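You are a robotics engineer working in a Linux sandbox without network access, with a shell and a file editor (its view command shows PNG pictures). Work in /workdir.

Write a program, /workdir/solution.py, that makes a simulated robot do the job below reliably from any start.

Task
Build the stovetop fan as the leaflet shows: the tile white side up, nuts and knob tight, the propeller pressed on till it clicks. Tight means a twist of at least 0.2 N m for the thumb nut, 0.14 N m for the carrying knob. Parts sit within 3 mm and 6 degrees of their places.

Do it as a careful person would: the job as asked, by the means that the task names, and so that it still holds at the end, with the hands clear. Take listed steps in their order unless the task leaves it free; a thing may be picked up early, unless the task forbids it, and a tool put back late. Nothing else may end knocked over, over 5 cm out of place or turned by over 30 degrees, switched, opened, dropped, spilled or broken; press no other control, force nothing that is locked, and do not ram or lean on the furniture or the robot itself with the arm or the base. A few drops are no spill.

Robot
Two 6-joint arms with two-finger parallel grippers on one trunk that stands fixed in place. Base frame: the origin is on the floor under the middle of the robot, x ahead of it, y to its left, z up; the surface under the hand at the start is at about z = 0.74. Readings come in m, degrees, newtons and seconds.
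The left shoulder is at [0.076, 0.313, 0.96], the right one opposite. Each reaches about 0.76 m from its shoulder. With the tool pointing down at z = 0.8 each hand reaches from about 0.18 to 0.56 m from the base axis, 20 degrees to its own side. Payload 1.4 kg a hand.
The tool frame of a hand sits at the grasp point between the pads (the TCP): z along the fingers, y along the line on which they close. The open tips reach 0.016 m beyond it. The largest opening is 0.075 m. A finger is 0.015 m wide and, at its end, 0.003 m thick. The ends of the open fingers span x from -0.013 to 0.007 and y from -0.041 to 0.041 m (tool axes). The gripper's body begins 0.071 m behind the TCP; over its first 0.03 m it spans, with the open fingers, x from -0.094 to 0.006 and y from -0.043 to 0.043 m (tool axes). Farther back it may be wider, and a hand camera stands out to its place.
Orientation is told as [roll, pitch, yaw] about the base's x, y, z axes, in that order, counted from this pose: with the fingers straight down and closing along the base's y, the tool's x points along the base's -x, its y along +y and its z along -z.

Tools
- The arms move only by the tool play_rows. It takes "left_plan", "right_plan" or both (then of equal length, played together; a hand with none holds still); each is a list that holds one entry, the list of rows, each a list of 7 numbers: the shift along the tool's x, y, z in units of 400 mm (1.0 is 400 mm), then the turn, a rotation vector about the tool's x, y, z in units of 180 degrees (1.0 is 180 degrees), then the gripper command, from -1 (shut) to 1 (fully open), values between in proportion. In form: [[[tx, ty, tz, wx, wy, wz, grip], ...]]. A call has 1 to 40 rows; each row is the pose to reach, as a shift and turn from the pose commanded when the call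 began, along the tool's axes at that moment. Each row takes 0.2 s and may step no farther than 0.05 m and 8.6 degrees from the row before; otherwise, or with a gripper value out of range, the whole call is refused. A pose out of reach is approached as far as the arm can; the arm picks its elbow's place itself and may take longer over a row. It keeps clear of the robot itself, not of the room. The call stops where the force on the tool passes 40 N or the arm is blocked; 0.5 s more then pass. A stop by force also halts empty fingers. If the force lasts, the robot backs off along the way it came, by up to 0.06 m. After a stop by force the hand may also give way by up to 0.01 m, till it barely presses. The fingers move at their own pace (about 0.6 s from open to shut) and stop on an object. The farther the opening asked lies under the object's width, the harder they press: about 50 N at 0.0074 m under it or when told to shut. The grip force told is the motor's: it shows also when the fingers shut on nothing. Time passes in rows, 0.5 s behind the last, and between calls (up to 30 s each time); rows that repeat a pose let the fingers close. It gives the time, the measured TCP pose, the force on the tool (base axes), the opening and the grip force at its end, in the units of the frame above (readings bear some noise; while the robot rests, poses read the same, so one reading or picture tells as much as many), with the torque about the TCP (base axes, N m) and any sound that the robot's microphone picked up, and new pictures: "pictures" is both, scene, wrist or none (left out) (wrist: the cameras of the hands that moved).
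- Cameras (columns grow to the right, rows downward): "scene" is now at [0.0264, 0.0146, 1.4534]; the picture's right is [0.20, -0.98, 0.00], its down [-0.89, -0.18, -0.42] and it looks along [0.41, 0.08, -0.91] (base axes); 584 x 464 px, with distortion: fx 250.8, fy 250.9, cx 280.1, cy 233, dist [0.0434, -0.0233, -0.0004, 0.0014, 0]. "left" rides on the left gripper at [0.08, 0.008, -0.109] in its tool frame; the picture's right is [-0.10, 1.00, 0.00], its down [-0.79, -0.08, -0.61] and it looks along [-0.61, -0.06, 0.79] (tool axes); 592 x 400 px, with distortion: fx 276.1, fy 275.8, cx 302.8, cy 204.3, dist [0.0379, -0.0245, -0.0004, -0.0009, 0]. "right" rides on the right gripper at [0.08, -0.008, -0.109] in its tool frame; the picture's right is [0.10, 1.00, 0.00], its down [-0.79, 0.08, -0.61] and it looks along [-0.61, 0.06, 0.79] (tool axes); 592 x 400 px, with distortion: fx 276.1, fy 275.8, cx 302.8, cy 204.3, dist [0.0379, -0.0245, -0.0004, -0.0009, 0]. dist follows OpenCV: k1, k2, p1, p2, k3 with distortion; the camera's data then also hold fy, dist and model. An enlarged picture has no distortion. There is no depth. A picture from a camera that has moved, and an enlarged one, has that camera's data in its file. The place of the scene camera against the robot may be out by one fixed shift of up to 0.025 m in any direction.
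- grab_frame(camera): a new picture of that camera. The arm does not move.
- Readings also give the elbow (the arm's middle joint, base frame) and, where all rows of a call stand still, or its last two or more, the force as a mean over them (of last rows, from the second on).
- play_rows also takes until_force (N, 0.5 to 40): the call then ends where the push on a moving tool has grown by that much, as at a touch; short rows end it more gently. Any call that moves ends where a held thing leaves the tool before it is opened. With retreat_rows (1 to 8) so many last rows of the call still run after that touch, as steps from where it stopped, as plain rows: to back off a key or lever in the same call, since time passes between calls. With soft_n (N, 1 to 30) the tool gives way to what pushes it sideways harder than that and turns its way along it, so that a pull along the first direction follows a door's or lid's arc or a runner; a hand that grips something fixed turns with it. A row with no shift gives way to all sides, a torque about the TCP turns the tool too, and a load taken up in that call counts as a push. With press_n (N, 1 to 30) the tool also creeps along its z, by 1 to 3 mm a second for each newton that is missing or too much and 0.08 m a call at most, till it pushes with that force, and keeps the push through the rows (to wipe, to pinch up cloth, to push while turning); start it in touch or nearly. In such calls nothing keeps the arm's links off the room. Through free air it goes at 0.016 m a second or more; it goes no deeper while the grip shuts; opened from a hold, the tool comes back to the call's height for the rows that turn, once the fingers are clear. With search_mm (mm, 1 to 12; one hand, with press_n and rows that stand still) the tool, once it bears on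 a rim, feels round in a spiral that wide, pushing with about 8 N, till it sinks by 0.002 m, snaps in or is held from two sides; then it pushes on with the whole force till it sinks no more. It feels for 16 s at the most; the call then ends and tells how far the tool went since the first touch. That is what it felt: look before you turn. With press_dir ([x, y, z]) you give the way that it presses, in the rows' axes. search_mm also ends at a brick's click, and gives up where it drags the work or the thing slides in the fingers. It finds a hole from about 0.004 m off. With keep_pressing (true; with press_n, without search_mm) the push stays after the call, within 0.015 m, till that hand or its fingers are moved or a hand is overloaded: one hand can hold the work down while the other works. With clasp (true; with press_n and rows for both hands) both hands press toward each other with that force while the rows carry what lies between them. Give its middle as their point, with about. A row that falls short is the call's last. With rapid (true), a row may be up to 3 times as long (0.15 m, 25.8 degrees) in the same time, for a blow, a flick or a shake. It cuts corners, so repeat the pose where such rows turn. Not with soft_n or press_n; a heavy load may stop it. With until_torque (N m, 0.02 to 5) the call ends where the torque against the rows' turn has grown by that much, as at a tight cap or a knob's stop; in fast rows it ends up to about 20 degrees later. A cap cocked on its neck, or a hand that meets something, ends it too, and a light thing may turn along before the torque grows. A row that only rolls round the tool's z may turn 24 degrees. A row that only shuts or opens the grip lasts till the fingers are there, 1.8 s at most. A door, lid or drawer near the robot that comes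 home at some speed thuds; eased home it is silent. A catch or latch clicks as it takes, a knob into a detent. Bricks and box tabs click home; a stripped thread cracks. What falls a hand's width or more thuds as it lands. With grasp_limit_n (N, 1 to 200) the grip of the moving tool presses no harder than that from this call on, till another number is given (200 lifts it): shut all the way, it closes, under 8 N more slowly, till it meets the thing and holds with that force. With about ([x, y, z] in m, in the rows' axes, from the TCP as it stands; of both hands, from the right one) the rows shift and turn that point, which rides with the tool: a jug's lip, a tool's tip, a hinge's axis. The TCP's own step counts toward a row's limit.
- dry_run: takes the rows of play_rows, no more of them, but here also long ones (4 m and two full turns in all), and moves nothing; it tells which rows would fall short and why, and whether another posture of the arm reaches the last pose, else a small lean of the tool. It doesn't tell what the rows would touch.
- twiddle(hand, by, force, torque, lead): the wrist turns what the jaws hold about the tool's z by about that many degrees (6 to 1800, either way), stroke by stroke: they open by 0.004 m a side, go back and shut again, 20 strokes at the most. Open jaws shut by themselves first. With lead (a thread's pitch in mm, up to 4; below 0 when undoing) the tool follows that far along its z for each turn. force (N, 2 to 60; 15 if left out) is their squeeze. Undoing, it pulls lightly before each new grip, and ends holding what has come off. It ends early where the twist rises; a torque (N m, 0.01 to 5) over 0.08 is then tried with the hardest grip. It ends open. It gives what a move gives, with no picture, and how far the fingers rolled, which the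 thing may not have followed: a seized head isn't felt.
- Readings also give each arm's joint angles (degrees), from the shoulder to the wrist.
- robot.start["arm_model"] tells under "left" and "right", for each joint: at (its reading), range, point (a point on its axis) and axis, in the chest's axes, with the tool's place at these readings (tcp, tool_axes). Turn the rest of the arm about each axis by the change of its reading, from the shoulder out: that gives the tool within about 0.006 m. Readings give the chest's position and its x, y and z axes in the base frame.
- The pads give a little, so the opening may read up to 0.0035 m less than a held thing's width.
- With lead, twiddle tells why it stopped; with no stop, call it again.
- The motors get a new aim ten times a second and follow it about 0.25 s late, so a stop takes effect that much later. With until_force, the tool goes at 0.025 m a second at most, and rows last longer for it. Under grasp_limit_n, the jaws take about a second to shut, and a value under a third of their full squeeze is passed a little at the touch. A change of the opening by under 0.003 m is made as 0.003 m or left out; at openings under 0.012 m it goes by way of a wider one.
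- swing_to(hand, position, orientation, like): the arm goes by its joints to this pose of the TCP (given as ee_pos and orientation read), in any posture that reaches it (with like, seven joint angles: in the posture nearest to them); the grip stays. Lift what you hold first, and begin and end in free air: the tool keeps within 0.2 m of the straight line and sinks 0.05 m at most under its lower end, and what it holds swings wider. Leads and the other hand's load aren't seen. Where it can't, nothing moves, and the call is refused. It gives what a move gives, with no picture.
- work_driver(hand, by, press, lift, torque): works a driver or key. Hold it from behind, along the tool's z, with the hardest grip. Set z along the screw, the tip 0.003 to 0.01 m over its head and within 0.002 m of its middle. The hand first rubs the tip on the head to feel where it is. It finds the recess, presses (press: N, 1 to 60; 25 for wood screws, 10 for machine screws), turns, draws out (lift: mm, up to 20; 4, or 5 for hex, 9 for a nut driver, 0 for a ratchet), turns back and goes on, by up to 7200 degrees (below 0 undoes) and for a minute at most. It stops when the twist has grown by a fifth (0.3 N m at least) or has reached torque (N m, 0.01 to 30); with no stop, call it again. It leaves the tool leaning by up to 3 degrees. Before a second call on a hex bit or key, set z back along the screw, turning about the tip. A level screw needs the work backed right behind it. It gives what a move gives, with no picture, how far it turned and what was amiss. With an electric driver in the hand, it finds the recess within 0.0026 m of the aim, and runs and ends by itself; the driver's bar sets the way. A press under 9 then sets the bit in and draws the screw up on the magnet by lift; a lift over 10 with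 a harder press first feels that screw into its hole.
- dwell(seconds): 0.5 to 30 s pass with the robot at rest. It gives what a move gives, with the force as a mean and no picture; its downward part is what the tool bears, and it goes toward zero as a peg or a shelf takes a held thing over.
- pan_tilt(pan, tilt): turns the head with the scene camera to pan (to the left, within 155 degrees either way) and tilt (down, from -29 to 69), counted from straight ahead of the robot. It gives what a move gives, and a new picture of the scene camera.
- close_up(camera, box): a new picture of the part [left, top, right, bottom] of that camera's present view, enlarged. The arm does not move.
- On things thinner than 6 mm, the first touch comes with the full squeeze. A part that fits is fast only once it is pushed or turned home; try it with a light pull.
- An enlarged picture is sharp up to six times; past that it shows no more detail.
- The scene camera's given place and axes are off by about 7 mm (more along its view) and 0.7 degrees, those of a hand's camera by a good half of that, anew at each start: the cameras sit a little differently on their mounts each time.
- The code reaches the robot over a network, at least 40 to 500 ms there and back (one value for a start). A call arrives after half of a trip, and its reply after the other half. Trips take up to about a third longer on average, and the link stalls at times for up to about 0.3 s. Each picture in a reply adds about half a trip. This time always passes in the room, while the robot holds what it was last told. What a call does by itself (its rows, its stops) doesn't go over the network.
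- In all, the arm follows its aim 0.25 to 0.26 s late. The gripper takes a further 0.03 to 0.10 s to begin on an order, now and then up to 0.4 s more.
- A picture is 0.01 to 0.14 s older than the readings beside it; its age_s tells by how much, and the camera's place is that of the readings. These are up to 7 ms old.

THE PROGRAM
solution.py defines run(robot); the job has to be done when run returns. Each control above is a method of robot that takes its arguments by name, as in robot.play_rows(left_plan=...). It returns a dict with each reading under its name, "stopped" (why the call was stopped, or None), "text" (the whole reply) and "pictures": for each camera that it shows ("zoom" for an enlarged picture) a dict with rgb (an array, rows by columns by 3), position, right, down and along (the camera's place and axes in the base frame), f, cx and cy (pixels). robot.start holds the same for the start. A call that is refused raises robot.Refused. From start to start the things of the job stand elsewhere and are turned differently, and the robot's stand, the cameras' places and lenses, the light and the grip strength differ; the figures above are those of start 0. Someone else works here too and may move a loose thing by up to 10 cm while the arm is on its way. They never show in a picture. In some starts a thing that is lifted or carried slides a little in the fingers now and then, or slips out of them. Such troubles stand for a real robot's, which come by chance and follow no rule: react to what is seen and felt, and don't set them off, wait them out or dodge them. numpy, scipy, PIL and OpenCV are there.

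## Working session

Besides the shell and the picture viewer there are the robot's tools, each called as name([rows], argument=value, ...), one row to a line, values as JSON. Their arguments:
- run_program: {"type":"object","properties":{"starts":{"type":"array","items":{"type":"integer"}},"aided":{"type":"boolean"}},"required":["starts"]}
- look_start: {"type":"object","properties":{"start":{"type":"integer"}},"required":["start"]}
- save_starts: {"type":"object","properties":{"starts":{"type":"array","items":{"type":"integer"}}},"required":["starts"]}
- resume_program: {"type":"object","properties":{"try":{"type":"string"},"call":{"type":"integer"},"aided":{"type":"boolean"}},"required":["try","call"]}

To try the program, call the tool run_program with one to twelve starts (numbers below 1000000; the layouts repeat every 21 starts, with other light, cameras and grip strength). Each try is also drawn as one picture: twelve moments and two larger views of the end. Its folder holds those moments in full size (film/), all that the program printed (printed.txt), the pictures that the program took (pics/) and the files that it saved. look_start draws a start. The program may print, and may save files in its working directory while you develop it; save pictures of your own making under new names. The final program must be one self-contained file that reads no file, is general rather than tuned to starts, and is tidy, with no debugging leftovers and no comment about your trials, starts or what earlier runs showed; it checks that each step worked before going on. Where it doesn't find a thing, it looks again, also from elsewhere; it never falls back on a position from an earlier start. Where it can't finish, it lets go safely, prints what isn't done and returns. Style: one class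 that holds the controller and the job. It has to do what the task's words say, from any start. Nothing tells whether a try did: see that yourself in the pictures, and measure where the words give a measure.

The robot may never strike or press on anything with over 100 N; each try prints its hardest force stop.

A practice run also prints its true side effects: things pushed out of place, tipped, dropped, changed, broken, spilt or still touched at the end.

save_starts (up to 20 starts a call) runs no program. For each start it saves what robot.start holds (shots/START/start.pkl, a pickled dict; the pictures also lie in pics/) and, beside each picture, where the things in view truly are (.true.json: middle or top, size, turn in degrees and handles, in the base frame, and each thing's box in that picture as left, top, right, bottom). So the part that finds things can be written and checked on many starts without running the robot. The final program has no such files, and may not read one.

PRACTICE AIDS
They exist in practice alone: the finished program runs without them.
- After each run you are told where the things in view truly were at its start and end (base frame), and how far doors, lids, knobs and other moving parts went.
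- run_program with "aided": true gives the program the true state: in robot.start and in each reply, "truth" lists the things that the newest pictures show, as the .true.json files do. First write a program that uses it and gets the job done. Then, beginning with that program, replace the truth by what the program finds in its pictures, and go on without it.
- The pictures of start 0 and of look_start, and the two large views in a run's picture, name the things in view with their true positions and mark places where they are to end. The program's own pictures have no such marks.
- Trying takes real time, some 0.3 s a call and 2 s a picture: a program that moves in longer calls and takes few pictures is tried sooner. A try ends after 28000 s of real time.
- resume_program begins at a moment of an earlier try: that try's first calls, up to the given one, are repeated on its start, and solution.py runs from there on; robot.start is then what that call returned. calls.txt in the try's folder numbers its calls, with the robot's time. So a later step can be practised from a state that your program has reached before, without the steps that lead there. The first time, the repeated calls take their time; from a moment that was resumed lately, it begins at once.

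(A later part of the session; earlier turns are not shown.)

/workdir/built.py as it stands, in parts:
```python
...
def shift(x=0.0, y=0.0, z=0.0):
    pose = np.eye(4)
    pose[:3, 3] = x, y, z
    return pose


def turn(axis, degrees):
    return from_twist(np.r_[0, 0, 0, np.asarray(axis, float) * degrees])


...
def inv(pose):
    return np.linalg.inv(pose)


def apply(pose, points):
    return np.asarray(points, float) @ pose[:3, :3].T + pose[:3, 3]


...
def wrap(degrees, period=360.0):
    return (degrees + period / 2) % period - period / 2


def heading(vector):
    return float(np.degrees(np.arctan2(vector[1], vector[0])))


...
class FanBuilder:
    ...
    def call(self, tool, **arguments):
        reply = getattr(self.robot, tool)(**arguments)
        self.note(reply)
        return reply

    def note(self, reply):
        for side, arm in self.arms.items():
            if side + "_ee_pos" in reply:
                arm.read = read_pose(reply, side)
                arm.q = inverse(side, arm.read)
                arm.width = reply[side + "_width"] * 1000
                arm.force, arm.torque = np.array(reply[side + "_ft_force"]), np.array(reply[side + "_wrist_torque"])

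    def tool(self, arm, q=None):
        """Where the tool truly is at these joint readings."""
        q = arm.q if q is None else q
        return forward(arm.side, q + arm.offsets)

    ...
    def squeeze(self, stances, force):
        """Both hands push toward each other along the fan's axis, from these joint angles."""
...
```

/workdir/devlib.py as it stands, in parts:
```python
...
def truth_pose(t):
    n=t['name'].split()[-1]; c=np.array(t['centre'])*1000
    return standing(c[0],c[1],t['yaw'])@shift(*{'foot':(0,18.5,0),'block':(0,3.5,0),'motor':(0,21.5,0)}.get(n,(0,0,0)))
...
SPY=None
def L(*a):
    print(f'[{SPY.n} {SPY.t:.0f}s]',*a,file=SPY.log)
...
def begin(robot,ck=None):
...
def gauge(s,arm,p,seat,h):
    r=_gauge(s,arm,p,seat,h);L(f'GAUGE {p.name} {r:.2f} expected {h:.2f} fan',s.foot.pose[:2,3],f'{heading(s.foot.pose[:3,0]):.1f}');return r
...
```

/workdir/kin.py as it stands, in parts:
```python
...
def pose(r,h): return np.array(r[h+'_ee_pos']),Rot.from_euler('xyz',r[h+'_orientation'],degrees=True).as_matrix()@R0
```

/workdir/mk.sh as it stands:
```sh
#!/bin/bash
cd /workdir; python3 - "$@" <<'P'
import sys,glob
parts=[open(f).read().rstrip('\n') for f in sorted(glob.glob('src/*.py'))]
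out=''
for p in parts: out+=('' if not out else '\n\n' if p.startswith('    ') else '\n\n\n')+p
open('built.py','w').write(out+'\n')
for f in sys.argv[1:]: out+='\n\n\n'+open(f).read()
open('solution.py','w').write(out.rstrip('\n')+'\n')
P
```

```bash
cd /workdir; cat src/o_a_screwing.py src/o_z_pressing.py src/p_job.py devlib.py dev_a.py ed.py lg
```

```text
    # ------------------------------------------------------------ nuts and knob

    def sweep(self, arm, part, seat):
        """The tool's poses on the fan along the longest stroke in which it has room to turn the part on."""
        best = []
        for tilt in (0, 10):
            ways = [Way(arm.side, azimuth % 360, tilt) for azimuth in range(720, 0, -SWEEP_STEP)]
            efforts = self.efforts(part, self.foot.pose @ seat, set(ways), 3, part.kind.width + 8)
            for easy, run in itertools.groupby(ways, lambda way: efforts.get(way, 99) - tilt < 30):
                run = list(run)
                if easy:
                    best = max(best, run[max(0, len(run) // 2 - 12):][:25], key=len)
        return [seat @ grasp(part.kind, way) for way in best]

    def twist(self, arm):
        """The torque with which the tool turns something on, the wrist's own friction included."""
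        return -arm.torque @ self.tool(arm)[:3, 2]

    def gauge(self, arm, part, seat, height):
        """How far over its seat the part is on its stud, where it is expected at that height."""
        picture = self.look_at_fan(arm, apply(seat, part.kind.middle))
        known = ([picture], leeway([.3, .3, 3, .3, .3, .1]), self.blockers([part]))
        pose, quality = max((fit_pose(part.shape, self.foot.pose @ seat @ shift(z=height + more), *known, 2)
                             for more in (0, 1.5, -1.5)), key=lambda fit: fit[1])
        if quality < SEEN:
            raise Setback(f"the {part.name} does not show on its stud")
        part.pose = pose
        return (inv(self.foot.pose @ seat) @ pose)[2, 3]

    def straddle(self, arm, part, tool):
        """Centres the open fingers on a part of the fan; the tool's pose is given on the fan."""
        for _ in range(4):
            self.look_at_fan(arm, apply(tool, part.kind.pad))
            goal = self.foot.pose @ tool
            if np.linalg.norm(apply(goal, part.kind.pad) - apply(self.tool(arm), part.kind.pad)) < 1.8:
                break
            self.nudge(arm, goal, part.kind.pad, np.diag([1, 1, 1, .5, .5, .2]), False)

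    def run_down(self, arm, part, sweep, strokes):
        """Turns the part with so many strokes of a light grip, or till it begins to resist."""
        wide, light = part.kind.width + 8, part.width - 2
        path = [self.joints(arm, self.foot.pose @ tool) for tool in sweep]
        for _ in range(strokes):
            back = self.lead(arm, path[::-1], 1)
            forth = self.lead(arm, path[1:], 1, path[0], back[-1])
            self.insist(arm, [arm.aim, *back, back[-1], back[-1], *forth],
                        [wide] * (len(back) + 2) + [light] * (len(forth) + 1))
            if self.twist(arm) > RESISTING:
                break
        self.let_go(arm, wide)

    def tighten(self, arm, part, sweep, torque):
        """One stroke in small steps, with a hard grip that also presses the fan to the table. Gives
        the greatest twist; it ends at the torque, or where the fingers or the fan slip."""
        self.follow(arm, [self.joints(arm, self.foot.pose @ tool) for tool in sweep[::-1]], 1, False)
        self.straddle(arm, part, sweep[0])
        self.grip(arm, 0)
        if abs(arm.width - part.kind.width) > 4:
            raise Setback(f"the fingers do not hold the {part.name}")
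        tool, last, twists, turned, strained = self.tool(arm), arm.q, [0, 0], 0, 0
        axis = shift(*apply(tool, part.kind.pad))
        self.bear(arm, -PRESS * Z, part.kind.pad)
        self.insist(arm, self.lead(arm, [last] * 3, 1))
        while turned < SWEEP_STEP * (len(sweep) - 1) and strained < 22:
            if np.mean(twists[-2:]) > torque or twists[-1] > torque + .06:
                break
            step = np.clip(25 * (torque - twists[-1]), 1.5, 9)
            turned, strained = turned + step, (strained + step) * (max(twists[-2:]) > RESISTING)
            q = self.joints(arm, axis @ turn(Z, -turned) @ inv(axis) @ tool)
            self.bear(arm, -PRESS * Z, part.kind.pad)
            self.insist(arm, self.lead(arm, [q], 1, last, arm.aim))
            last = q
            twists.append(self.twist(arm))
        self.let_go(arm, part.kind.width + 8)
        return max(np.convolve(twists, [.5, .5]).max(), max(twists) - .06)

    def screw_down(self, part, seat, torque):
        """Runs a part that sits on its stud down the thread, and tightens it."""
        fan, height = self.foot, THREAD
        sweeps = {side: self.sweep(arm, part, seat @ shift(z=2.5)) for side, arm in self.arms.items()}
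        arm = self.arms[max(sweeps, key=lambda side: len(sweeps[side]))]
        sweep = sweeps[arm.side]
        if len(sweep) < 5:
            raise Setback(f"there is no room to turn the {part.name}")
        descent = SWEEP_STEP * (len(sweep) - 1) / 360 * PITCH
        self.park(self.other(arm))
        self.grip(arm, part.kind.width + 8)
        self.travel(arm, fan.pose @ shift(z=22) @ sweep[-1])
        self.look_at_fan(arm, seat[:3, 3], 15)
        for _ in range(10):
            height = self.gauge(arm, part, seat, height)
            self.slide(arm, fan.pose @ sweep[-1], free=False)
            strokes = int(min(height - 1, 2) / descent)
            if strokes < 1:
                break
            self.look_at_fan(arm, seat[:3, 3])
            self.run_down(arm, part, sweep, strokes)
            height -= strokes * descent
            self.slide(arm, fan.pose @ shift(z=22) @ sweep[-1])
        else:
            raise Setback(f"the {part.name} does not go down its stud")
        for _ in range(int(2 / descent)):
            if self.tighten(arm, part, sweep, torque) > torque - .05:
                break
            self.look_at_fan(arm, seat[:3, 3])
        else:
            raise Setback(f"the {part.name} does not get tight")
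        self.slide(arm, shift(z=22) @ self.tool(arm))
        return arm
    # ------------------------------------------------------------ the propeller

    def swivel(self, yaw):
        """Turns the fan on the spot by its fins."""
        fan, block, seat = self.foot, self.block, self.seats["block"]
        ways = [way for way in self.ways(block, [0]) if way.azimuth % 180]
        angle = wrap(yaw - heading(fan.pose[:3, 0]))
        ways = self.usable(block, fan.pose @ seat, ways, 6, 100)
        way = max(ways, key=lambda way: joint_margin(self.joints(
            self.arms[way.side], fan.pose @ turn(Z, angle) @ seat @ grasp(block.kind, way))))
        arm, tool = self.arms[way.side], seat @ grasp(block.kind, way)
        self.park(self.other(arm))
        self.grip(arm, OPEN)
        self.travel(arm, fan.pose @ shift(z=50) @ tool)
        self.look_at_fan(arm, seat[:3, 3], 15)
        self.slide(arm, fan.pose @ tool, free=False)
        self.straddle(arm, block, tool)
        self.grip(arm, 0)
        self.slide(arm, fan.pose @ turn(Z, angle) @ inv(fan.pose) @ self.tool(arm), .3, False)
        fan.pose = upright(self.tool(arm) @ inv(tool), fan.pose[2, 3])
        self.let_go(arm, OPEN)
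        self.slide(arm, shift(z=50) @ self.tool(arm))
        self.look_at_fan(arm, seat[:3, 3], 15)

    def brace(self, arm, seat):
        """Grips the fins from behind, in line with this seat."""
        fan, block = self.foot, self.block
        tools = [shift(0, 18, seat[2, 3]) @ pointing(-90, tilt) @ shift(*-block.kind.pad) for tilt in (80, 70, 60)]
        tool = max(tools, key=lambda tool: min(10, joint_margin(self.joints(arm, fan.pose @ tool))))
        self.grip(arm, OPEN)
        self.travel(arm, fan.pose @ shift(y=40) @ tool)
        self.look_at_fan(arm, tool[:3, 3], 15)
        self.slide(arm, fan.pose @ tool, free=False)
        self.straddle(arm, block, tool)
        self.grip(arm, 0)
        if abs(arm.width - block.kind.width) > 5:
            raise Setback("the fingers do not hold the fins")

    def thread_on(self, arm, seat, rise):
        """Steers the held part onto its shaft, as far as it slides freely. The joints that bear no
        weight advance it most surely."""
        point, pushes = arm.load.in_hand[:3, 3], 0
        self.slide(arm, self.hand_for(arm, seat @ shift(z=rise + 7)))
        for _ in range(50):
            x, y, z = self.watch(arm, seat)[:3, 3]
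            pushes += z < rise - 1.5
            if z < 3.5 or pushes > 5:
                return z
            axes = (self.foot.pose @ seat)[:3, :3]
            weights = np.diag([1, 1, .5, .4, .4, .2]) @ np.kron(np.eye(2), axes.T)
            if np.hypot(x, y) < .9 + max(0, z - rise - 3) / 2 or pushes:
                goal = shift(*-axes @ [x, y + .5 * bool(pushes), 4]) @ self.tool(arm)
                self.nudge(arm, goal, point, weights, z > rise + 4, [1, 0, 0, bool(pushes), 1, 1])
            else:
                self.nudge(arm, self.hand_for(arm, seat @ shift(z=max(z, rise + 2.5))), point, weights)
        raise Setback(f"the {arm.load.name} does not go on its shaft")

    def squeeze(self, stances, force):
        """Both hands push toward each other along the fan's axis, from these joint angles."""
        plans = {}
        for arm, sign in ((self.front, 1), (self.rear, -1)):
            self.bear(arm, sign * force * self.foot.pose[:3, 1] - 2 * Z, [0, 0, 10])
            aim = within_limits(stances[arm.side] - arm.sag + arm.strain)
            plans[arm.side + "_plan"] = [self.rows(arm, [*np.linspace(arm.aim, aim, 9)[1:], aim, aim], [0] * 10)]
            arm.aim = aim
        reply = self.call("play_rows", **plans)
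        if reply["stopped"]:
            for arm in self.arms.values():
                arm.aim = arm.q
        return reply
    # ------------------------------------------------------------ the job

    def choose(self, name):
        """The loose part of that name that lies on the fan already, or else nearest to it."""
        return min((part for part in self.parts if part.name == name),
                   key=lambda part: np.inf if part.pose is None else np.linalg.norm((part.pose - self.foot.pose)[:2, 3]))

    def free_hands(self):
        """Puts down what the hands hold, and draws them back."""
        for arm in self.arms.values():
            part = arm.load
            if part is not None and arm.width < part.kind.width - 5:
                part.pose, part.hand, arm.load = None, None, None
            if arm.load is None:
                self.let_go(arm, min(OPEN, arm.width + 8))
                self.withdraw(arm)
        for arm in self.arms.values():
            if arm.load is not None:
                self.slide(arm, shift(z=35) @ self.tool(arm))
                self.put(arm.load, self.plan_hop(arm.load, lambda pose: True, [arm.load.way])[1])

    def attempt(self, task):
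        """Does a task; after a setback, frees the hands, looks round and tries again."""
        for attempt in range(6):
            try:
                if attempt:
                    self.free_hands()
                    self.survey()
                return task()
            except Setback as setback:
                print(f"setback: {setback}")
        raise Setback("it did not work in six attempts")
import pickle,os
np.set_printoptions(precision=2,suppress=True,linewidth=200)
def truth_pose(t):
    n=t['name'].split()[-1]; c=np.array(t['centre'])*1000
    return standing(c[0],c[1],t['yaw'])@shift(*{'foot':(0,18.5,0),'block':(0,3.5,0),'motor':(0,21.5,0)}.get(n,(0,0,0)))
def small(p): return {k:(np.clip(np.rint(v),0,255).astype(np.uint8) if k=='image' else v) for k,v in p.items() if isinstance(k,str)}
def draw(pic,shape,pose,blockers=(),g=.7,a=None):
    if a is None: a=np.ascontiguousarray((255*(np.clip(pic['image'][:,:,::-1],0,255)/255.)**g).astype(np.uint8))
    e=visible_edges(shape,pose,pic,blockers)
    if len(e['index']):
      e['spread']=np.hypot(.6,.15*e['scale']);e['offset'],e['merit']=edge_candidates(pic,e,4);gap,tr=match_edges(e,e['pixel'],e['spread'])
      for u,t in zip(e['pixel'],tr): cv2.circle(a,tuple(np.rint(u*16).astype(int)),12,(0,255,0) if t>.4 else (0,0,255),-1,cv2.LINE_AA,4)
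    return a
class Spy:
    """wraps the robot: counts calls, logs"""
    def __init__(s,robot,n=0): s._r=robot;s.n=n;s.start=robot.start;s.Refused=robot.Refused;s.t=0;s.truth=None;s.log=open('log.txt','w',buffering=1)
    def __getattr__(s,name):
        f=getattr(s._r,name)
        def g(**k):
            s.n+=1;r=f(**k);s.t=r.get('time',s.t);s.last=r
            if r.get('truth'): s.truth=r['truth']
            odd=[x for x in r if not x.startswith(('left_','right_','chest','head','time','stopped','text','pictures','truth')) and 'times; it has' not in x and 'joints allow' not in x]
            if odd: L('ODD',name,{x:r[x] for x in odd})
            if r.get('stopped') or name in('twiddle',) or 'press_n' in k: L(name,{a:b for a,b in k.items() if 'plan' not in a},'->',' | '.join(l for l in r['text'].split('\n') if not l.startswith(('left_','right_','chest','head','time','left joints','right joints')))[:600])
            return r
        return g
SPY=None
def L(*a):
    print(f'[{SPY.n} {SPY.t:.0f}s]',*a,file=SPY.log)
_search,_fit=search_pose,fit_pose
def named(shape): return next((n for n,k in KINDS.items() if len(k.shape['point'])==len(shape['point']) and len(k.shape['solids'])==len(shape['solids'])),'fan' if len(shape['point'])>300 else 'fing')
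DEPTH=[0];FITS=[]
def record(shape,pictures,blockers,pose,q,guess):
    d=to_twist(inv(guess)@pose);L(f'  fit {named(shape)} q={q:.2f} at',pose[:3,3],f'yaw {heading(pose[:3,0]):.1f} tilt {angle_between(pose[:3,2],Z):.1f} d',d)
    os.makedirs('fits',exist_ok=True)
    for i,p in enumerate(pictures): cv2.imwrite(f'fits/{SPY.n:04d}_{named(shape)}{i}.jpg',draw(p,shape,pose,blockers),[1,88])
    FITS.append(dict(n=SPY.n,name=named(shape),pose=pose,q=q,blockers=blockers,guess=guess,pics=[dict(small(p),image=cv2.imencode('.png',small(p)['image'])[1]) for p in pictures]))
def search_pose(shape,guesses,pictures,stiffness,blockers=(),*a,**k):
    DEPTH[0]+=1;pose,q=_search(shape,guesses,pictures,stiffness,blockers,*a,**k);DEPTH[0]-=1
    record(shape,pictures,blockers,pose,q,guesses[len(guesses)//2]);return pose,q
def fit_pose(shape,pose0,pictures,stiffness,blockers=(),*a,**k):
    pose,q=_fit(shape,pose0,pictures,stiffness,blockers,*a,**k)
    if not DEPTH[0]: record(shape,pictures,blockers,pose,q,pose0)
    return pose,q
_follow=FanBuilder.follow;MV=[]
def follow(s,arm,path,*a,**k):
    q0=arm.q;s0=arm.sag;r=_follow(s,arm,path,*a,**k);e=arm.q-path[-1];MV.append((SPY.n,arm.side,q0,[q0,*path][-2],path[-1],arm.q,s0,arm.strain,arm.load.name if arm.load else '',a,k))
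    L(f'    mv {arm.side[0]} {arm.load.name if arm.load else ""} d',np.round(path[-1]-q0,1),'err',e,'mm',np.round((forward(arm.side,arm.q)-forward(arm.side,path[-1]))[:3,3],1),'F',arm.force,'sag',np.round(arm.sag,1));return r
FanBuilder.follow=follow
_watch=FanBuilder.watch
def watch(s,arm,seat,*a,**k):
    r=_watch(s,arm,seat,*a,**k);L('WATCH',arm.load.name,r[:3,3],'tilt',np.round(np.degrees(r[:2,2]),1),f'yaw {heading(r[:3,0]):.1f} q {arm.load.clarity:.2f} fan',np.round(s.foot.pose[:3,3],1),np.round(np.degrees(s.foot.pose[2,:2]),1));return r
FanBuilder.watch=watch
def part(b,name): return next(p for p in b.parts if p.name==name)
def begin(robot,ck=None):
    global SPY
    SPY=Spy(robot)
    if ck is None: return FanBuilder(SPY)
    b=FanBuilder.__new__(FanBuilder);d=pickle.load(open('/workdir/runs/'+ck,'rb'));SPY.n=d.pop('_n');b.__dict__.update(d);b.robot=SPY
    for p in b.parts:
        p.kind=KINDS[p.name]
        if hasattr(p,'way'): p.way=Way(*p.way)
        if p is not b.foot or len(b.parts)==11: p.shape=p.kind.shape
    if not hasattr(b,'seats'): b.seats={'block':shift(-.8,0,84),'motor':shift(-.4,-25.5,123.6)}
    if not hasattr(b,'block'): b.block=SimpleNamespace(name='block',kind=KINDS['block'],shape=KINDS['block'].shape,pose=None,hand=None,fitted=True)
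    if not hasattr(b,'viewers'): b.viewers=[];b.head=SimpleNamespace(side='scene')
    b.block.kind=KINDS['block']
    if hasattr(b.block,'way'): b.block.way=Way(*b.block.way)
    for a in b.arms.values():
        if not hasattr(a,'looks'): a.looks=1
        if not hasattr(a,'strain'): a.strain=np.zeros(6)
    return b
def save(b,name):
    d={k:v for k,v in b.__dict__.items() if k!='robot'};d['_n']=SPY.n
    W=[(p,p.way) for p in b.parts+[b.block] if hasattr(p,'way')]
    for p,w in W: p.way=tuple(w)
    pickle.dump(d,open(f'{name}.pkl','wb'))
    for p,w in W: p.way=w
    L('checkpoint',name);print('ck',name,SPY.n,end='; ')
def guarded(f):
    def run(robot):
        import traceback
        try: f(robot)
        except Exception as e: L(traceback.format_exc());print('EXC',repr(e)[:200])
        pickle.dump(FITS,open('fits.pkl','wb'));pickle.dump(KD,open('kd.pkl','wb'));pickle.dump(MV,open('mv.pkl','wb'))
    return run
def stereo(b,arms,t,guess,tag=''):
    pics=[];keep=b.foot.pose
    for a in arms:
        b.foot.pose=keep
        p=b.look_at_fan(a,guess[:3,3],15 if not hasattr(a,'seen') else 4);a.seen=1
        pics.append(dict(p,pose=keep@inv(b.foot.pose)@p['pose']))
    b.foot.pose=keep
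    P,q=fit_pose(t.shape,keep@guess,pics,leeway([5,5,5,5,5,5]),b.blockers([t]),3)
    R=inv(keep)@P;L('STEREO',tag,R[:3,3],'tilt',np.round(np.degrees(R[:2,2]),1),f'yaw {heading(R[:3,0]):.1f} q {q:.2f}');return R
def snap(b,o,pt,r=22):
    pic=b.zoom(o.side,apply(b.foot.pose,[pt]),r);cv2.imwrite(f'side{SPY.n:04d}.png',(255*(pic['image'][::-1,::-1,::-1].clip(0,255)/255)**.7).astype(np.uint8))
_send=FanBuilder.send;KD=[]
def send(s,arm,aims,*a,**k):
    r=_send(s,arm,aims,*a,**k);KD.append((SPY.n,arm.side,arm.aim,arm.q,arm.force,arm.torque,arm.load.name if arm.load else '',SPY.last.get(arm.side+'_grasp_force'),arm.width));return r
FanBuilder.send=send
_measure=FanBuilder.measure
def measure(s,arm,p,seat):
    r=_measure(s,arm,p,seat);L('MEASURE',p.name,to_twist(r));return r
FanBuilder.measure=measure
_pick=FanBuilder.pick
def pick(s,p,way):
    L('PICK',p.name,tuple(way),p.pose[:2,3]);return _pick(s,p,way)
FanBuilder.pick=pick
def print(*a,**k):
    import builtins
    if SPY and str(a[0]).startswith('setback'): L(*a)
    builtins.print(*a,**k)

_gauge=FanBuilder.gauge
def gauge(s,arm,p,seat,h):
    r=_gauge(s,arm,p,seat,h);L(f'GAUGE {p.name} {r:.2f} expected {h:.2f} fan',s.foot.pose[:2,3],f'{heading(s.foot.pose[:3,0]):.1f}');return r
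FanBuilder.gauge=gauge
_twist=FanBuilder.twist;TW=[]
def twist(s,arm):
    r=_twist(s,arm);TW.append(r);return r
FanBuilder.twist=twist
def logged(name):
    f=getattr(FanBuilder,name)
    def g(s,arm,p,sw,*a):
        TW.clear();r=f(s,arm,p,sw,*a);L(name.upper(),arm.side,len(sw),a,r,'T',np.array(TW),'fan',s.foot.pose[:2,3],f'{heading(s.foot.pose[:3,0]):.1f} hand',to_twist(inv(s.foot.pose@sw[-1])@s.tool(arm))[[0,1,2,5]]);return r
    setattr(FanBuilder,name,g)
logged('run_down');logged('tighten')
@guarded
def run(robot):
    b=begin(robot)
    for arm in b.arms.values(): b.find_mount(arm)
    b.cameras['scene']=make_picture(b.call('pan_tilt',pan=0,tilt=55)['pictures']['scene'])
    b.survey();b.calibrate();b.survey()
    L([a.offsets for a in b.arms.values()],to_twist(b.head_error))
    for p in b.parts: L(p.name,None if p.pose is None else (p.pose[:3,3],round(heading(p.pose[:3,0]))))
    save(b,'cal')
def sub(f,a,b,c=1):
    f=f if '.' in f else next(__import__('glob').iglob(f'src/{f}_*.py'))
    s=open(f).read(); assert a in s,(f,a); open(f,'w').write(s.replace(a,b) if c==0 else s.replace(a,b,c))
def setfn(f,name,new):
    """replace the def called name (method or function) by new text"""
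    import re
    f=f if '.' in f else next(__import__('glob').iglob(f'src/{f}_*.py'))
    s=open(f).read();m=re.search(r'^( *)def '+name+r'\(',s,re.M);assert m,(f,name);ind=m.group(1)
    e=re.search(r'\n+(?= {0,%d}\S)'%len(ind),s[m.end():]);end=m.end()+e.start() if e else len(s.rstrip('\n'))
    new=new.strip('\n')
    open(f,'w').write(s[:m.start()]+new+s[end:] if new else s[:m.start()].rstrip('\n')+s[end:])
#!/bin/bash
# lg RUN : log without fits and moves
grep -v "  fit\|  mv\|^    \|^  File" /workdir/runs/$1*/log.txt | cut -c1-${2:-170}
```

```bash
cd /workdir; ls -lt dev_*.py | head -4; tail -n 60 solution.py; ./lg 059 200 | tail -60; ls runs | tail -5
```

```text
-rw-r--r-- 1 agent agent  918 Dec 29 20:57 dev_b.py
-rw-r--r-- 1 agent agent  293 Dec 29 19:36 dev_c.py
-rw-r--r-- 1 agent agent 1387 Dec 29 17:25 dev_nut.py
-rw-r--r-- 1 agent agent  414 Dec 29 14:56 dev_a.py
    b.foot.pose=keep
    P,q=fit_pose(t.shape,keep@guess,pics,leeway([5,5,5,5,5,5]),b.blockers([t]),3)
    R=inv(keep)@P;L('STEREO',tag,R[:3,3],'tilt',np.round(np.degrees(R[:2,2]),1),f'yaw {heading(R[:3,0]):.1f} q {q:.2f}');return R
def snap(b,o,pt,r=22):
    pic=b.zoom(o.side,apply(b.foot.pose,[pt]),r);cv2.imwrite(f'side{SPY.n:04d}.png',(255*(pic['image'][::-1,::-1,::-1].clip(0,255)/255)**.7).astype(np.uint8))
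_send=FanBuilder.send;KD=[]
def send(s,arm,aims,*a,**k):
    r=_send(s,arm,aims,*a,**k);KD.append((SPY.n,arm.side,arm.aim,arm.q,arm.force,arm.torque,arm.load.name if arm.load else '',SPY.last.get(arm.side+'_grasp_force'),arm.width));return r
FanBuilder.send=send
_measure=FanBuilder.measure
def measure(s,arm,p,seat):
    r=_measure(s,arm,p,seat);L('MEASURE',p.name,to_twist(r));return r
FanBuilder.measure=measure
_pick=FanBuilder.pick
def pick(s,p,way):
    L('PICK',p.name,tuple(way),p.pose[:2,3]);return _pick(s,p,way)
FanBuilder.pick=pick
def print(*a,**k):
    import builtins
    if SPY and str(a[0]).startswith('setback'): L(*a)
    builtins.print(*a,**k)

_gauge=FanBuilder.gauge
def gauge(s,arm,p,seat,h):
    r=_gauge(s,arm,p,seat,h);L(f'GAUGE {p.name} {r:.2f} expected {h:.2f} fan',s.foot.pose[:2,3],f'{heading(s.foot.pose[:3,0]):.1f}');return r
FanBuilder.gauge=gauge
_twist=FanBuilder.twist;TW=[]
def twist(s,arm):
    r=_twist(s,arm);TW.append(r);return r
FanBuilder.twist=twist
def logged(name):
    f=getattr(FanBuilder,name)
    def g(s,arm,p,sw,*a):
        TW.clear();r=f(s,arm,p,sw,*a);L(name.upper(),arm.side,len(sw),a,r,'T',np.array(TW),'fan',s.foot.pose[:2,3],f'{heading(s.foot.pose[:3,0]):.1f} hand',to_twist(inv(s.foot.pose@sw[-1])@s.tool(arm))[[0,1,2,5]]);return r
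    setattr(FanBuilder,name,g)
logged('run_down');logged('tighten')



@guarded
def run(robot):
    b=begin(robot,'056_start1/touch.pkl');b.note(robot.start)
    r=b.rear;f=b.front
    p=f.load;seat=b.seats['motor']@shift(0,-31.5,15)@turn(X,90)
    b.slide=lambda *a:None;h=b.thread_on(f,seat,11.8);del b.slide
    snap(b,r,[0,-62,138],25)
    seat=seat@turn(Z,heading((inv(b.foot.pose@seat)@b.tool(f)@p.in_hand)[:3,0]))
    b.foot.pose=r.fan;b.viewers.clear()
    b.brace(r,seat)
    save(b,'braced')
    b.foot.pose=b.head.fan;h=b.gauge(b.head,p,seat,h)
    st={s:a.q for s,a in b.arms.items()}
    for F in (4,8,12,16,20,24,28,32,36,40,44):
        rep=b.squeeze(st,F)
        L('F',F,f.force,r.force,'dq',f.q-st['right'],r.q-st['left'],'mm',*[(forward(s,a.q)-forward(s,st[s]))[:3,3] for s,a in b.arms.items()])
        try: h=b.gauge(b.head,p,seat,h)
        except Setback: L('lost')
        if rep['stopped'] or 'click' in rep['text']: break
    L(rep['text'])
    save(b,'pressed')
[1518 0s] WATCH propeller [-0.17  0.11  9.05] tilt [-0.8  1.4] yaw 97.0 q 0.69 fan [294.6  61.6 741.8] [-0.5  0.1]
[1524 2600s] WATCH propeller [ 0.72 -1.33  5.32] tilt [-1.  2.] yaw 97.7 q 0.70 fan [295.7  61.7 742.8] [0.2 0.3]
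[1530 2606s] WATCH propeller [0.52 1.19 2.07] tilt [-1.7  1.2] yaw 99.8 q 0.70 fan [293.   60.4 741.7] [-1.  -0.3]
[1540 2630s] checkpoint braced
[1542 2630s] GAUGE propeller 3.03 expected 2.07 fan [294.06  63.15] -3.2
[1543 2635s] F 4 [ 0.1 -0.3 -1.7] [0.7 2.7 0.2] dq [ 0.18  0.    0.01  0.22 -0.09  0.08] [ 0.05 -0.01  0.09 -0.32 -0.06  0.22] mm [-0.1 -0.4  0.2] [-1.5  0.6 -0.8]
[1545 2635s] GAUGE propeller 3.01 expected 3.03 fan [293.93  63.14] -3.1
[1546 2639s] F 8 [ 1.6 -1.9 -2.4] [-0.2  2.2 -0.4] dq [ 0.59 -0.13 -0.11  0.34  0.21 -0.02] [ 0.13 -0.02  0.2  -0.81 -0.12  0.45] mm [ 0.  -1.   0.5] [-2.   2.3  0. ]
[1548 2639s] GAUGE propeller 1.73 expected 3.01 fan [293.87  62.87] -3.2
[1549 2643s] F 12 [ 0.1 -6.7 -2.7] [-1.5  6.6 -0.6] dq [ 0.72 -0.24 -0.19  0.28  0.09  0.09] [ 0.37  0.03  0.21 -1.12 -0.2   0.62] mm [-0.4 -2.3  0.8] [-2.5  3.3  1.2]
[1551 2643s] GAUGE propeller 0.32 expected 1.73 fan [293.19  62.09] -3.5
[1552 2648s] F 16 [-0.4 -9.9 -2.2] [ 1.5  9.3 -2.7] dq [ 0.77 -0.2  -0.25  0.26  0.04  0.1 ] [ 0.51  0.06  0.31 -1.72 -0.22  1.01] mm [-0.3 -3.2  1. ] [-2.7  3.7  1.3]
[1554 2648s] GAUGE propeller 0.18 expected 0.32 fan [293.1   61.85] -3.7
[1555 2652s] F 20 [ -0.8 -12.1  -2.4] [ 1.2 12.3 -1.3] dq [ 0.82 -0.2  -0.35  0.43 -0.11  0.15] [ 0.55  0.07  0.4  -2.3  -0.39  1.28] mm [ 0.1 -3.9  1.7] [-3.1  4.2  1.2]
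[1557 2652s] GAUGE propeller -0.11 expected 0.18 fan [290.47  62.25] -4.4
[1558 2656s] F 24 [ -0.3 -14.1  -2. ] [ 1.1 12.2 -3.8] dq [ 0.95 -0.26 -0.4   0.76 -0.15  0.24] [ 0.72  0.01  0.45 -2.65 -0.6   1.44] mm [-0.4 -5.1  2.6] [-4.   4.7  0.6]
[1560 2656s] GAUGE propeller -0.32 expected -0.11 fan [289.55  62.32] -4.5
[1561 2661s] F 28 [ -2.6 -17.8  -0.2] [ 2.6 17.3 -4.4] dq [ 0.95 -0.18 -0.49  0.77 -0.36  0.32] [ 0.88  0.08  0.46 -3.24 -0.61  1.87] mm [ 0.1 -6.2  3.1] [-4.3  5.1  0.6]
[1563 2661s] GAUGE propeller -0.67 expected -0.32 fan [289.52  62.18] -4.6
[1564 2665s] ODD play_rows {'heard': 'snap'}
[1564 2665s] F 32 [ -2.8 -21.4  -0.1] [ 2.8 20.  -4.3] dq [ 1.01 -0.38 -0.68  1.21 -0.6   0.26] [ 1.    0.16  0.72 -4.67 -0.7   2.9 ] mm [ 0.9 -7.4  3.7] [-4.6  5.9  1.2]
[1566 2665s] GAUGE propeller -1.07 expected -0.67 fan [289.44  61.95] -4.7
[1567 2669s] F 36 [ -3.4 -26.2   1.7] [ 2.5 21.2 -5.4] dq [ 1.18 -0.39 -0.71  1.26 -0.74  0.33] [ 0.94  0.25  0.55 -4.67 -0.92  2.64] mm [ 1.7 -7.7  4.4] [-5.8  6.7  1.2]
[1569 2669s] GAUGE propeller -1.00 expected -1.07 fan [289.11  62.45] -5.1
[1570 2674s] F 40 [ -4.4 -28.2   1.8] [ 2.7 21.8 -6.2] dq [ 1.19 -0.47 -0.88  1.61 -1.74  0.34] [ 0.98  0.07  0.18 -3.6  -0.9   1.55] mm [ 2.  -7.8  5.5] [-8.2  7.8  1.6]
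[1572 2674s] GAUGE propeller -1.17 expected -1.00 fan [287.12  63.73] -6.3
[1573 2678s] F 44 [ -3.5 -30.4  -0.7] [ 6.  30.4 -4.9] dq [ 1.32 -0.67 -1.1   2.32 -1.67  0.3 ] [ 1.12  0.28  0.25 -4.83 -0.53  3.12] mm [ 3.5 -8.6  5.1] [-8.2  8.5  1.3]
[1575 2678s] GAUGE propeller -1.23 expected -1.17 fan [286.4   64.19] -5.9
[1575 2678s] time: 2678.5
left_ee_pos: [0.3064, 0.0796, 0.8842]
left_orientation: [16.9, -70.2, -110.7]
left_ft_force: [6.0, 30.4, -4.9]
left_mean force: [4.93, 29.11, -5.26]
left_wrist_torque: [-0.42, 0.05, 0.49]
left_width: 0.0478
left_grasp_force: 58.2
left_joint angles: [17.2, 5.3, 0.0, 145.2, -6.4, 23.6, -57.6]
left_elbow: [0.102, 0.2869, 1.223]
right_ee_pos: [0.2765, -0.0122, 0.8951]
right_orientation: [-68.5, -71.6, 153.6]
right_ft_force: [-3.5, -30.4, -0.7]
right_mean force: [-3.11, -30.06, -0.66]
right_wrist_torque: [0.18, 0.05, -0.43]
right_width: 0.0207
right_grasp_force: 58.0
right_joint angles: [34.7, 16.0, 0.0, 163.5, -79.3, 41.0, -24.9]
right_elbow: [0.1359, -0.247, 1.2138]
left joints allow a turn about the tool's z of: [60.0, -190.0]
right joints allow a turn about the tool's z of: [120.0, -20.0]
chest position: [0.0001, 0.0001, 0.96]
chest axes: [[1.0, 0.0, -0.0001], [0.0, 1.0, -0.0001], [0.0001, 0.0001, 1.0]]
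head pan, tilt: [0.1, 55.0]
[1575 2678s] checkpoint pressed
055_start1
056_start1
057_start1
058_start1
059_start1
```

```bash
cd /workdir; cat > dev_b.py <<'E'
def tru(b,tag=''):
    b.call('grab_frame',camera='scene')
    T={}
    for t in SPY.truth: T.setdefault(t['name'],[]).append(t)
    foot=next(t for t in SPY.truth if t['name'].endswith('foot'));F=truth_pose(foot)
    for t in SPY.truth:
        c=apply(inv(F),np.array(t['centre'])*1000)
        if np.linalg.norm(c[:2])<150: L('   TRUE',tag,t['name'],c,round(wrap(t['yaw']-foot['yaw']),1),{k:v for k,v in t.items() if k not in('name','centre','yaw','box','size','top','handles')} )
    L('   foot',foot['centre'],foot['yaw'])
@guarded
def run(robot):
    b=begin(robot,'059_start1/braced.pkl');b.note(robot.start)
    r=b.rear;f=b.front
    p=f.load;seat=b.seats['motor']@shift(0,-31.5,15)@turn(X,90)
    seat=seat@turn(Z,heading((inv(b.foot.pose@seat)@b.tool(f)@p.in_hand)[:3,0]))
    tru(b);L(SPY.truth)
    b.foot.pose=b.head.fan;h=b.gauge(b.head,p,seat,2)
    st={s:a.q for s,a in b.arms.items()}
    for F in (4,8,12,16,20,22,24,26,28,32,36):
        rep=b.squeeze(st,F)
        L('F',F,f.force,r.force,f.torque,r.torque)
        tru(b)
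        if rep['stopped'] or rep.get('heard'): break
E
./mk.sh devlib.py dev_b.py
```

```text
(no output)
```

resume_program(try="059_start1", call=1540, aided=true)

```text
start 1: the program ran to its end; ended at 2662 s after 21 calls; force stops 0; side effects: fan sink is still touched; fan wheel is still touched; picture: runs/060_start1/film.png
truly, at the start (base frame, m): fan foot middle [0.314, -0.025, 0.791], turned -60.0 degrees; round thermometer middle [0.57, -0.135, 0.747], turned -151.0 degrees; thermo tile middle [0.479, 0.093, 0.745], turned -38.0 degrees; finned block middle [0.587, 0.217, 0.79], turned -105.0 degrees; fan motor middle [0.453, -0.207, 0.755], turned -101.0 degrees; insulating spacer middle [0.545, 0.029, 0.745], turned 3.0 degrees; insulating spacer middle [0.477, 0.157, 0.745], turned 69.0 degrees; thumb nut middle [0.508, -0.279, 0.747], turned -176.0 degrees; thumb nut middle [0.381, -0.318, 0.747], turned 40.0 degrees; carrying knob middle [0.672, -0.027, 0.754], turned -23.0 degrees; propeller middle [0.539, -0.455, 0.755], turned 47.0 degrees
truly, at the end (base frame, m): fan foot middle [0.3, 0.052, 0.792], turned -4.0 degrees; round thermometer middle [0.298, 0.012, 0.756], turned -99.0 degrees; finned block middle [0.3, 0.066, 0.875], turned -4.0 degrees; fan motor middle [0.297, 0.022, 0.879], turned -3.0 degrees; insulating spacer middle [0.242, 0.074, 0.819], turned -18.0 degrees; insulating spacer middle [0.362, 0.066, 0.819], turned 53.0 degrees; thumb nut middle [0.361, 0.066, 0.838], turned -176.0 degrees; thumb nut middle [0.241, 0.074, 0.838], turned 157.0 degrees; carrying knob middle [0.3, 0.069, 0.931], turned 40.0 degrees; propeller middle [0.296, -0.002, 0.879], turned 176.0 degrees
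```

```bash
cd /workdir; ./lg 060 260 | grep -v "thermo\|knob\|spacer" | tail -100 | cut -c1-200
```

```text
[1541 0s] ODD grab_frame {'taken': ''}
[1541 0s]    TRUE  fan foot [  0.  -18.5  51. ] 0.0 {'tilt': 0, 'foot_top_z': [0.74, 0.843]}
[1541 0s]    TRUE  finned block [ -0.73  -4.52 134.  ] 0.0 {'tilt': 0, 'foot_top_z': [0.824, 0.925]}
[1541 0s]    TRUE  fan motor [ -1.43 -48.62 139.  ] 0.0 {'tilt': 89, 'foot_top_z': [0.864, 0.894]}
[1541 0s]    TRUE  thumb nut [59.13 -0.38 98.  ] -172.0 {'tilt': 0, 'foot_top_z': [0.831, 0.845]}
[1541 0s]    TRUE  thumb nut [-61.02  -0.67  98.  ] 161.0 {'tilt': 0, 'foot_top_z': [0.831, 0.845]}
[1541 0s]    TRUE  propeller [ -1.96 -76.68 140.  ] 171.0 {'tilt': 89, 'foot_top_z': [0.788, 0.971]}
[1541 0s]    foot [0.303, 0.054, 0.791] -3.0
[1543 0s] GAUGE propeller 3.17 expected 2.00 fan [294.06  63.18] -3.2
[1544 2635s] F 4 [ 0.6 -0.7 -1.1] [0.6 1.1 0. ] [-0.02 -0.06 -0.04] [-0.07 -0.06  0.1 ]
[1545 2635s] ODD grab_frame {'taken': ''}
[1545 2635s]    TRUE  fan foot [  0.  -18.5  51. ] 0.0 {'tilt': 0, 'foot_top_z': [0.74, 0.843]}
[1545 2635s]    TRUE  finned block [ -0.73  -4.52 134.  ] 0.0 {'tilt': 0, 'foot_top_z': [0.824, 0.925]}
[1545 2635s]    TRUE  fan motor [ -1.43 -48.62 139.  ] -1.0 {'tilt': 91, 'foot_top_z': [0.863, 0.894]}
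[1545 2635s]    TRUE  thumb nut [59.13 -0.38 98.  ] -172.0 {'tilt': 0, 'foot_top_z': [0.831, 0.845]}
[1545 2635s]    TRUE  thumb nut [-61.02  -0.67  98.  ] 161.0 {'tilt': 0, 'foot_top_z': [0.831, 0.845]}
[1545 2635s]    TRUE  propeller [ -1.96 -76.68 139.  ] 169.0 {'tilt': 89, 'foot_top_z': [0.788, 0.97]}
[1545 2635s]    foot [0.303, 0.054, 0.791] -3.0
[1546 2638s] F 8 [ 0.1 -2.   0.1] [ 0.4  1.7 -0.1] [-0.07  0.03 -0.07] [ 0.08  0.14 -0.01]
[1547 2638s] ODD grab_frame {'taken': ''}
[1547 2638s]    TRUE  fan foot [  0.  -18.5  52. ] 0.0 {'tilt': 0, 'foot_top_z': [0.74, 0.843]}
[1547 2638s]    TRUE  finned block [  0.21  -3.47 134.  ] 0.0 {'tilt': 0, 'foot_top_z': [0.824, 0.925]}
[1547 2638s]    TRUE  fan motor [ -0.43 -48.56 139.  ] -1.0 {'tilt': 90, 'foot_top_z': [0.864, 0.894]}
[1547 2638s]    TRUE  thumb nut [60.08  0.67 98.  ] -172.0 {'tilt': 0, 'foot_top_z': [0.831, 0.845]}
[1547 2638s]    TRUE  thumb nut [-60.07   0.38  98.  ] 161.0 {'tilt': 0, 'foot_top_z': [0.831, 0.845]}
[1547 2638s]    TRUE  propeller [ -2.01 -75.68 139.  ] 170.0 {'tilt': 89, 'foot_top_z': [0.788, 0.971]}
[1547 2638s]    foot [0.302, 0.053, 0.792] -3.0
[1548 2642s] F 12 [-0.2 -6.8 -2.5] [-0.4  4.6 -2.2] [ 0.06 -0.09  0.02] [-0.1   0.2  -0.01]
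[1549 2642s] ODD grab_frame {'taken': ''}
[1549 2642s]    TRUE  fan foot [  0.  -18.5  52. ] 0.0 {'tilt': 0, 'foot_top_z': [0.74, 0.843]}
[1549 2642s]    TRUE  finned block [  0.21  -3.47 134.  ] 0.0 {'tilt': 0, 'foot_top_z': [0.824, 0.925]}
[1549 2642s]    TRUE  fan motor [ -1.43 -48.62 139.  ] -1.0 {'tilt': 89, 'foot_top_z': [0.864, 0.895]}
[1549 2642s]    TRUE  thumb nut [60.08  0.67 98.  ] -172.0 {'tilt': 0, 'foot_top_z': [0.831, 0.845]}
[1549 2642s]    TRUE  thumb nut [-60.07   0.38  98.  ] 161.0 {'tilt': 0, 'foot_top_z': [0.831, 0.845]}
[1549 2642s]    TRUE  propeller [ -2.11 -73.69 140.  ] 171.0 {'tilt': 89, 'foot_top_z': [0.788, 0.971]}
[1549 2642s]    foot [0.301, 0.052, 0.792] -3.0
[1550 2645s] F 16 [ 0.8 -9.9 -1.6] [ 0.1  9.1 -1.3] [ 0.13 -0.03  0.  ] [-0.06  0.14 -0.11]
[1551 2645s] ODD grab_frame {'taken': ''}
[1551 2645s]    TRUE  fan foot [  0.  -18.5  52. ] 0.0 {'tilt': 0, 'foot_top_z': [0.74, 0.843]}
[1551 2645s]    TRUE  finned block [ -0.79  -3.52 134.  ] 0.0 {'tilt': 0, 'foot_top_z': [0.824, 0.925]}
[1551 2645s]    TRUE  fan motor [ -1.48 -47.62 139.  ] -1.0 {'tilt': 89, 'foot_top_z': [0.864, 0.895]}
[1551 2645s]    TRUE  thumb nut [60.13 -0.33 98.  ] -172.0 {'tilt': 0, 'foot_top_z': [0.831, 0.845]}
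[1551 2645s]    TRUE  thumb nut [-60.07   0.38  98.  ] 161.0 {'tilt': 0, 'foot_top_z': [0.831, 0.845]}
[1551 2645s]    TRUE  propeller [ -2.17 -72.69 140.  ] 172.0 {'tilt': 89, 'foot_top_z': [0.788, 0.971]}
[1551 2645s]    foot [0.301, 0.052, 0.792] -3.0
[1552 2648s] F 20 [ -1.  -12.1  -1.3] [ 0.1 10.2 -2. ] [ 0.19 -0.05 -0.06] [-0.05  0.28  0.16]
[1553 2648s] ODD grab_frame {'taken': ''}
[1553 2648s]    TRUE  fan foot [  0.  -18.5  52. ] 0.0 {'tilt': 0, 'foot_top_z': [0.74, 0.843]}
[1553 2648s]    TRUE  finned block [ -0.73  -4.52 135.  ] 0.0 {'tilt': 0, 'foot_top_z': [0.824, 0.925]}
[1553 2648s]    TRUE  fan motor [ -1.48 -47.62 139.  ] 0.0 {'tilt': 89, 'foot_top_z': [0.864, 0.894]}
[1553 2648s]    TRUE  thumb nut [60.13 -0.33 98.  ] -172.0 {'tilt': 0, 'foot_top_z': [0.831, 0.845]}
[1553 2648s]    TRUE  thumb nut [-60.07   0.38  98.  ] 160.0 {'tilt': 0, 'foot_top_z': [0.831, 0.845]}
[1553 2648s]    TRUE  propeller [ -2.17 -72.69 140.  ] 176.0 {'tilt': 89, 'foot_top_z': [0.788, 0.971]}
[1553 2648s]    foot [0.301, 0.052, 0.792] -3.0
[1554 2651s] F 22 [ -1.1 -14.5  -1. ] [ 0.3 11.  -2.9] [ 0.15 -0.02 -0.2 ] [-0.22  0.18  0.21]
[1555 2651s] ODD grab_frame {'taken': ''}
[1555 2651s]    TRUE  fan foot [  0.  -18.5  52. ] 0.0 {'tilt': 0, 'foot_top_z': [0.74, 0.843]}
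[1555 2651s]    TRUE  finned block [ -0.73  -4.52 135.  ] 0.0 {'tilt': 0, 'foot_top_z': [0.824, 0.925]}
[1555 2651s]    TRUE  fan motor [ -1.48 -47.62 139.  ] 0.0 {'tilt': 90, 'foot_top_z': [0.864, 0.894]}
[1555 2651s]    TRUE  thumb nut [59.13 -0.38 98.  ] -172.0 {'tilt': 0, 'foot_top_z': [0.831, 0.845]}
[1555 2651s]    TRUE  thumb nut [-60.07   0.38  98.  ] 160.0 {'tilt': 0, 'foot_top_z': [0.831, 0.845]}
[1555 2651s]    TRUE  propeller [ -2.17 -72.69 139.  ] 177.0 {'tilt': 90, 'foot_top_z': [0.788, 0.97]}
[1555 2651s]    foot [0.301, 0.052, 0.792] -3.0
[1556 2655s] F 24 [ -0.8 -15.9  -1.9] [ 1.3 14.4 -3. ] [ 0.18 -0.06 -0.21] [-0.16  0.18  0.16]
[1557 2655s] ODD grab_frame {'taken': ''}
[1557 2655s]    TRUE  fan foot [  0.  -18.5  52. ] 0.0 {'tilt': 0, 'foot_top_z': [0.74, 0.843]}
[1557 2655s]    TRUE  finned block [  0.27  -4.47 135.  ] -1.0 {'tilt': 0, 'foot_top_z': [0.824, 0.925]}
[1557 2655s]    TRUE  fan motor [ -1.48 -47.62 139.  ] 0.0 {'tilt': 90, 'foot_top_z': [0.864, 0.894]}
[1557 2655s]    TRUE  thumb nut [60.13 -0.33 98.  ] -172.0 {'tilt': 0, 'foot_top_z': [0.831, 0.845]}
[1557 2655s]    TRUE  thumb nut [-59.07   0.43  98.  ] 160.0 {'tilt': 0, 'foot_top_z': [0.831, 0.845]}
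[1557 2655s]    TRUE  propeller [ -1.17 -72.64 139.  ] 178.0 {'tilt': 90, 'foot_top_z': [0.788, 0.97]}
[1557 2655s]    foot [0.3, 0.052, 0.792] -3.0
[1558 2658s] F 26 [ -1.5 -17.   -1. ] [ 0.  14.1 -2.7] [ 0.14 -0.06 -0.24] [-0.21  0.26  0.3 ]
[1559 2658s] ODD grab_frame {'taken': ''}
[1559 2658s]    TRUE  fan foot [  0.  -18.5  52. ] 0.0 {'tilt': 0, 'foot_top_z': [0.74, 0.844]}
[1559 2658s]    TRUE  finned block [  0.27  -4.47 135.  ] -1.0 {'tilt': 0, 'foot_top_z': [0.824, 0.925]}
[1559 2658s]    TRUE  fan motor [ -1.43 -48.62 139.  ] -1.0 {'tilt': 90, 'foot_top_z': [0.864, 0.894]}
[1559 2658s]    TRUE  thumb nut [60.13 -0.33 98.  ] -173.0 {'tilt': 0, 'foot_top_z': [0.831, 0.845]}
[1559 2658s]    TRUE  thumb nut [-60.07   0.38  98.  ] 160.0 {'tilt': 0, 'foot_top_z': [0.831, 0.845]}
[1559 2658s]    TRUE  propeller [ -1.17 -72.64 139.  ] 178.0 {'tilt': 90, 'foot_top_z': [0.788, 0.97]}
[1559 2658s]    foot [0.3, 0.052, 0.792] -3.0
[1560 2661s] ODD play_rows {'heard': 'snap'}
[1560 2661s] F 28 [ -1.5 -19.3  -0.1] [ 2.  18.6 -2.7] [ 0.13 -0.01 -0.33] [0.01 0.21 0.14]
[1561 2661s] ODD grab_frame {'taken': ''}
[1561 2661s]    TRUE  fan foot [  0.  -18.5  52. ] 0.0 {'tilt': 0, 'foot_top_z': [0.74, 0.844]}
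[1561 2661s]    TRUE  finned block [ -0.98  -4.53 135.  ] 0.0 {'tilt': 0, 'foot_top_z': [0.824, 0.925]}
[1561 2661s]    TRUE  fan motor [ -0.9  -48.64 139.  ] 1.0 {'tilt': 90, 'foot_top_z': [0.864, 0.894]}
[1561 2661s]    TRUE  thumb nut [59.87 -0.28 98.  ] -172.0 {'tilt': 0, 'foot_top_z': [0.831, 0.845]}
[1561 2661s]    TRUE  thumb nut [-60.39  -0.67  98.  ] 161.0 {'tilt': 0, 'foot_top_z': [0.831, 0.845]}
[1561 2661s]    TRUE  propeller [ -0.22 -72.65 139.  ] -180.0 {'tilt': 90, 'foot_top_z': [0.788, 0.97]}
[1561 2661s]    foot [0.3, 0.052, 0.792] -4.0
```

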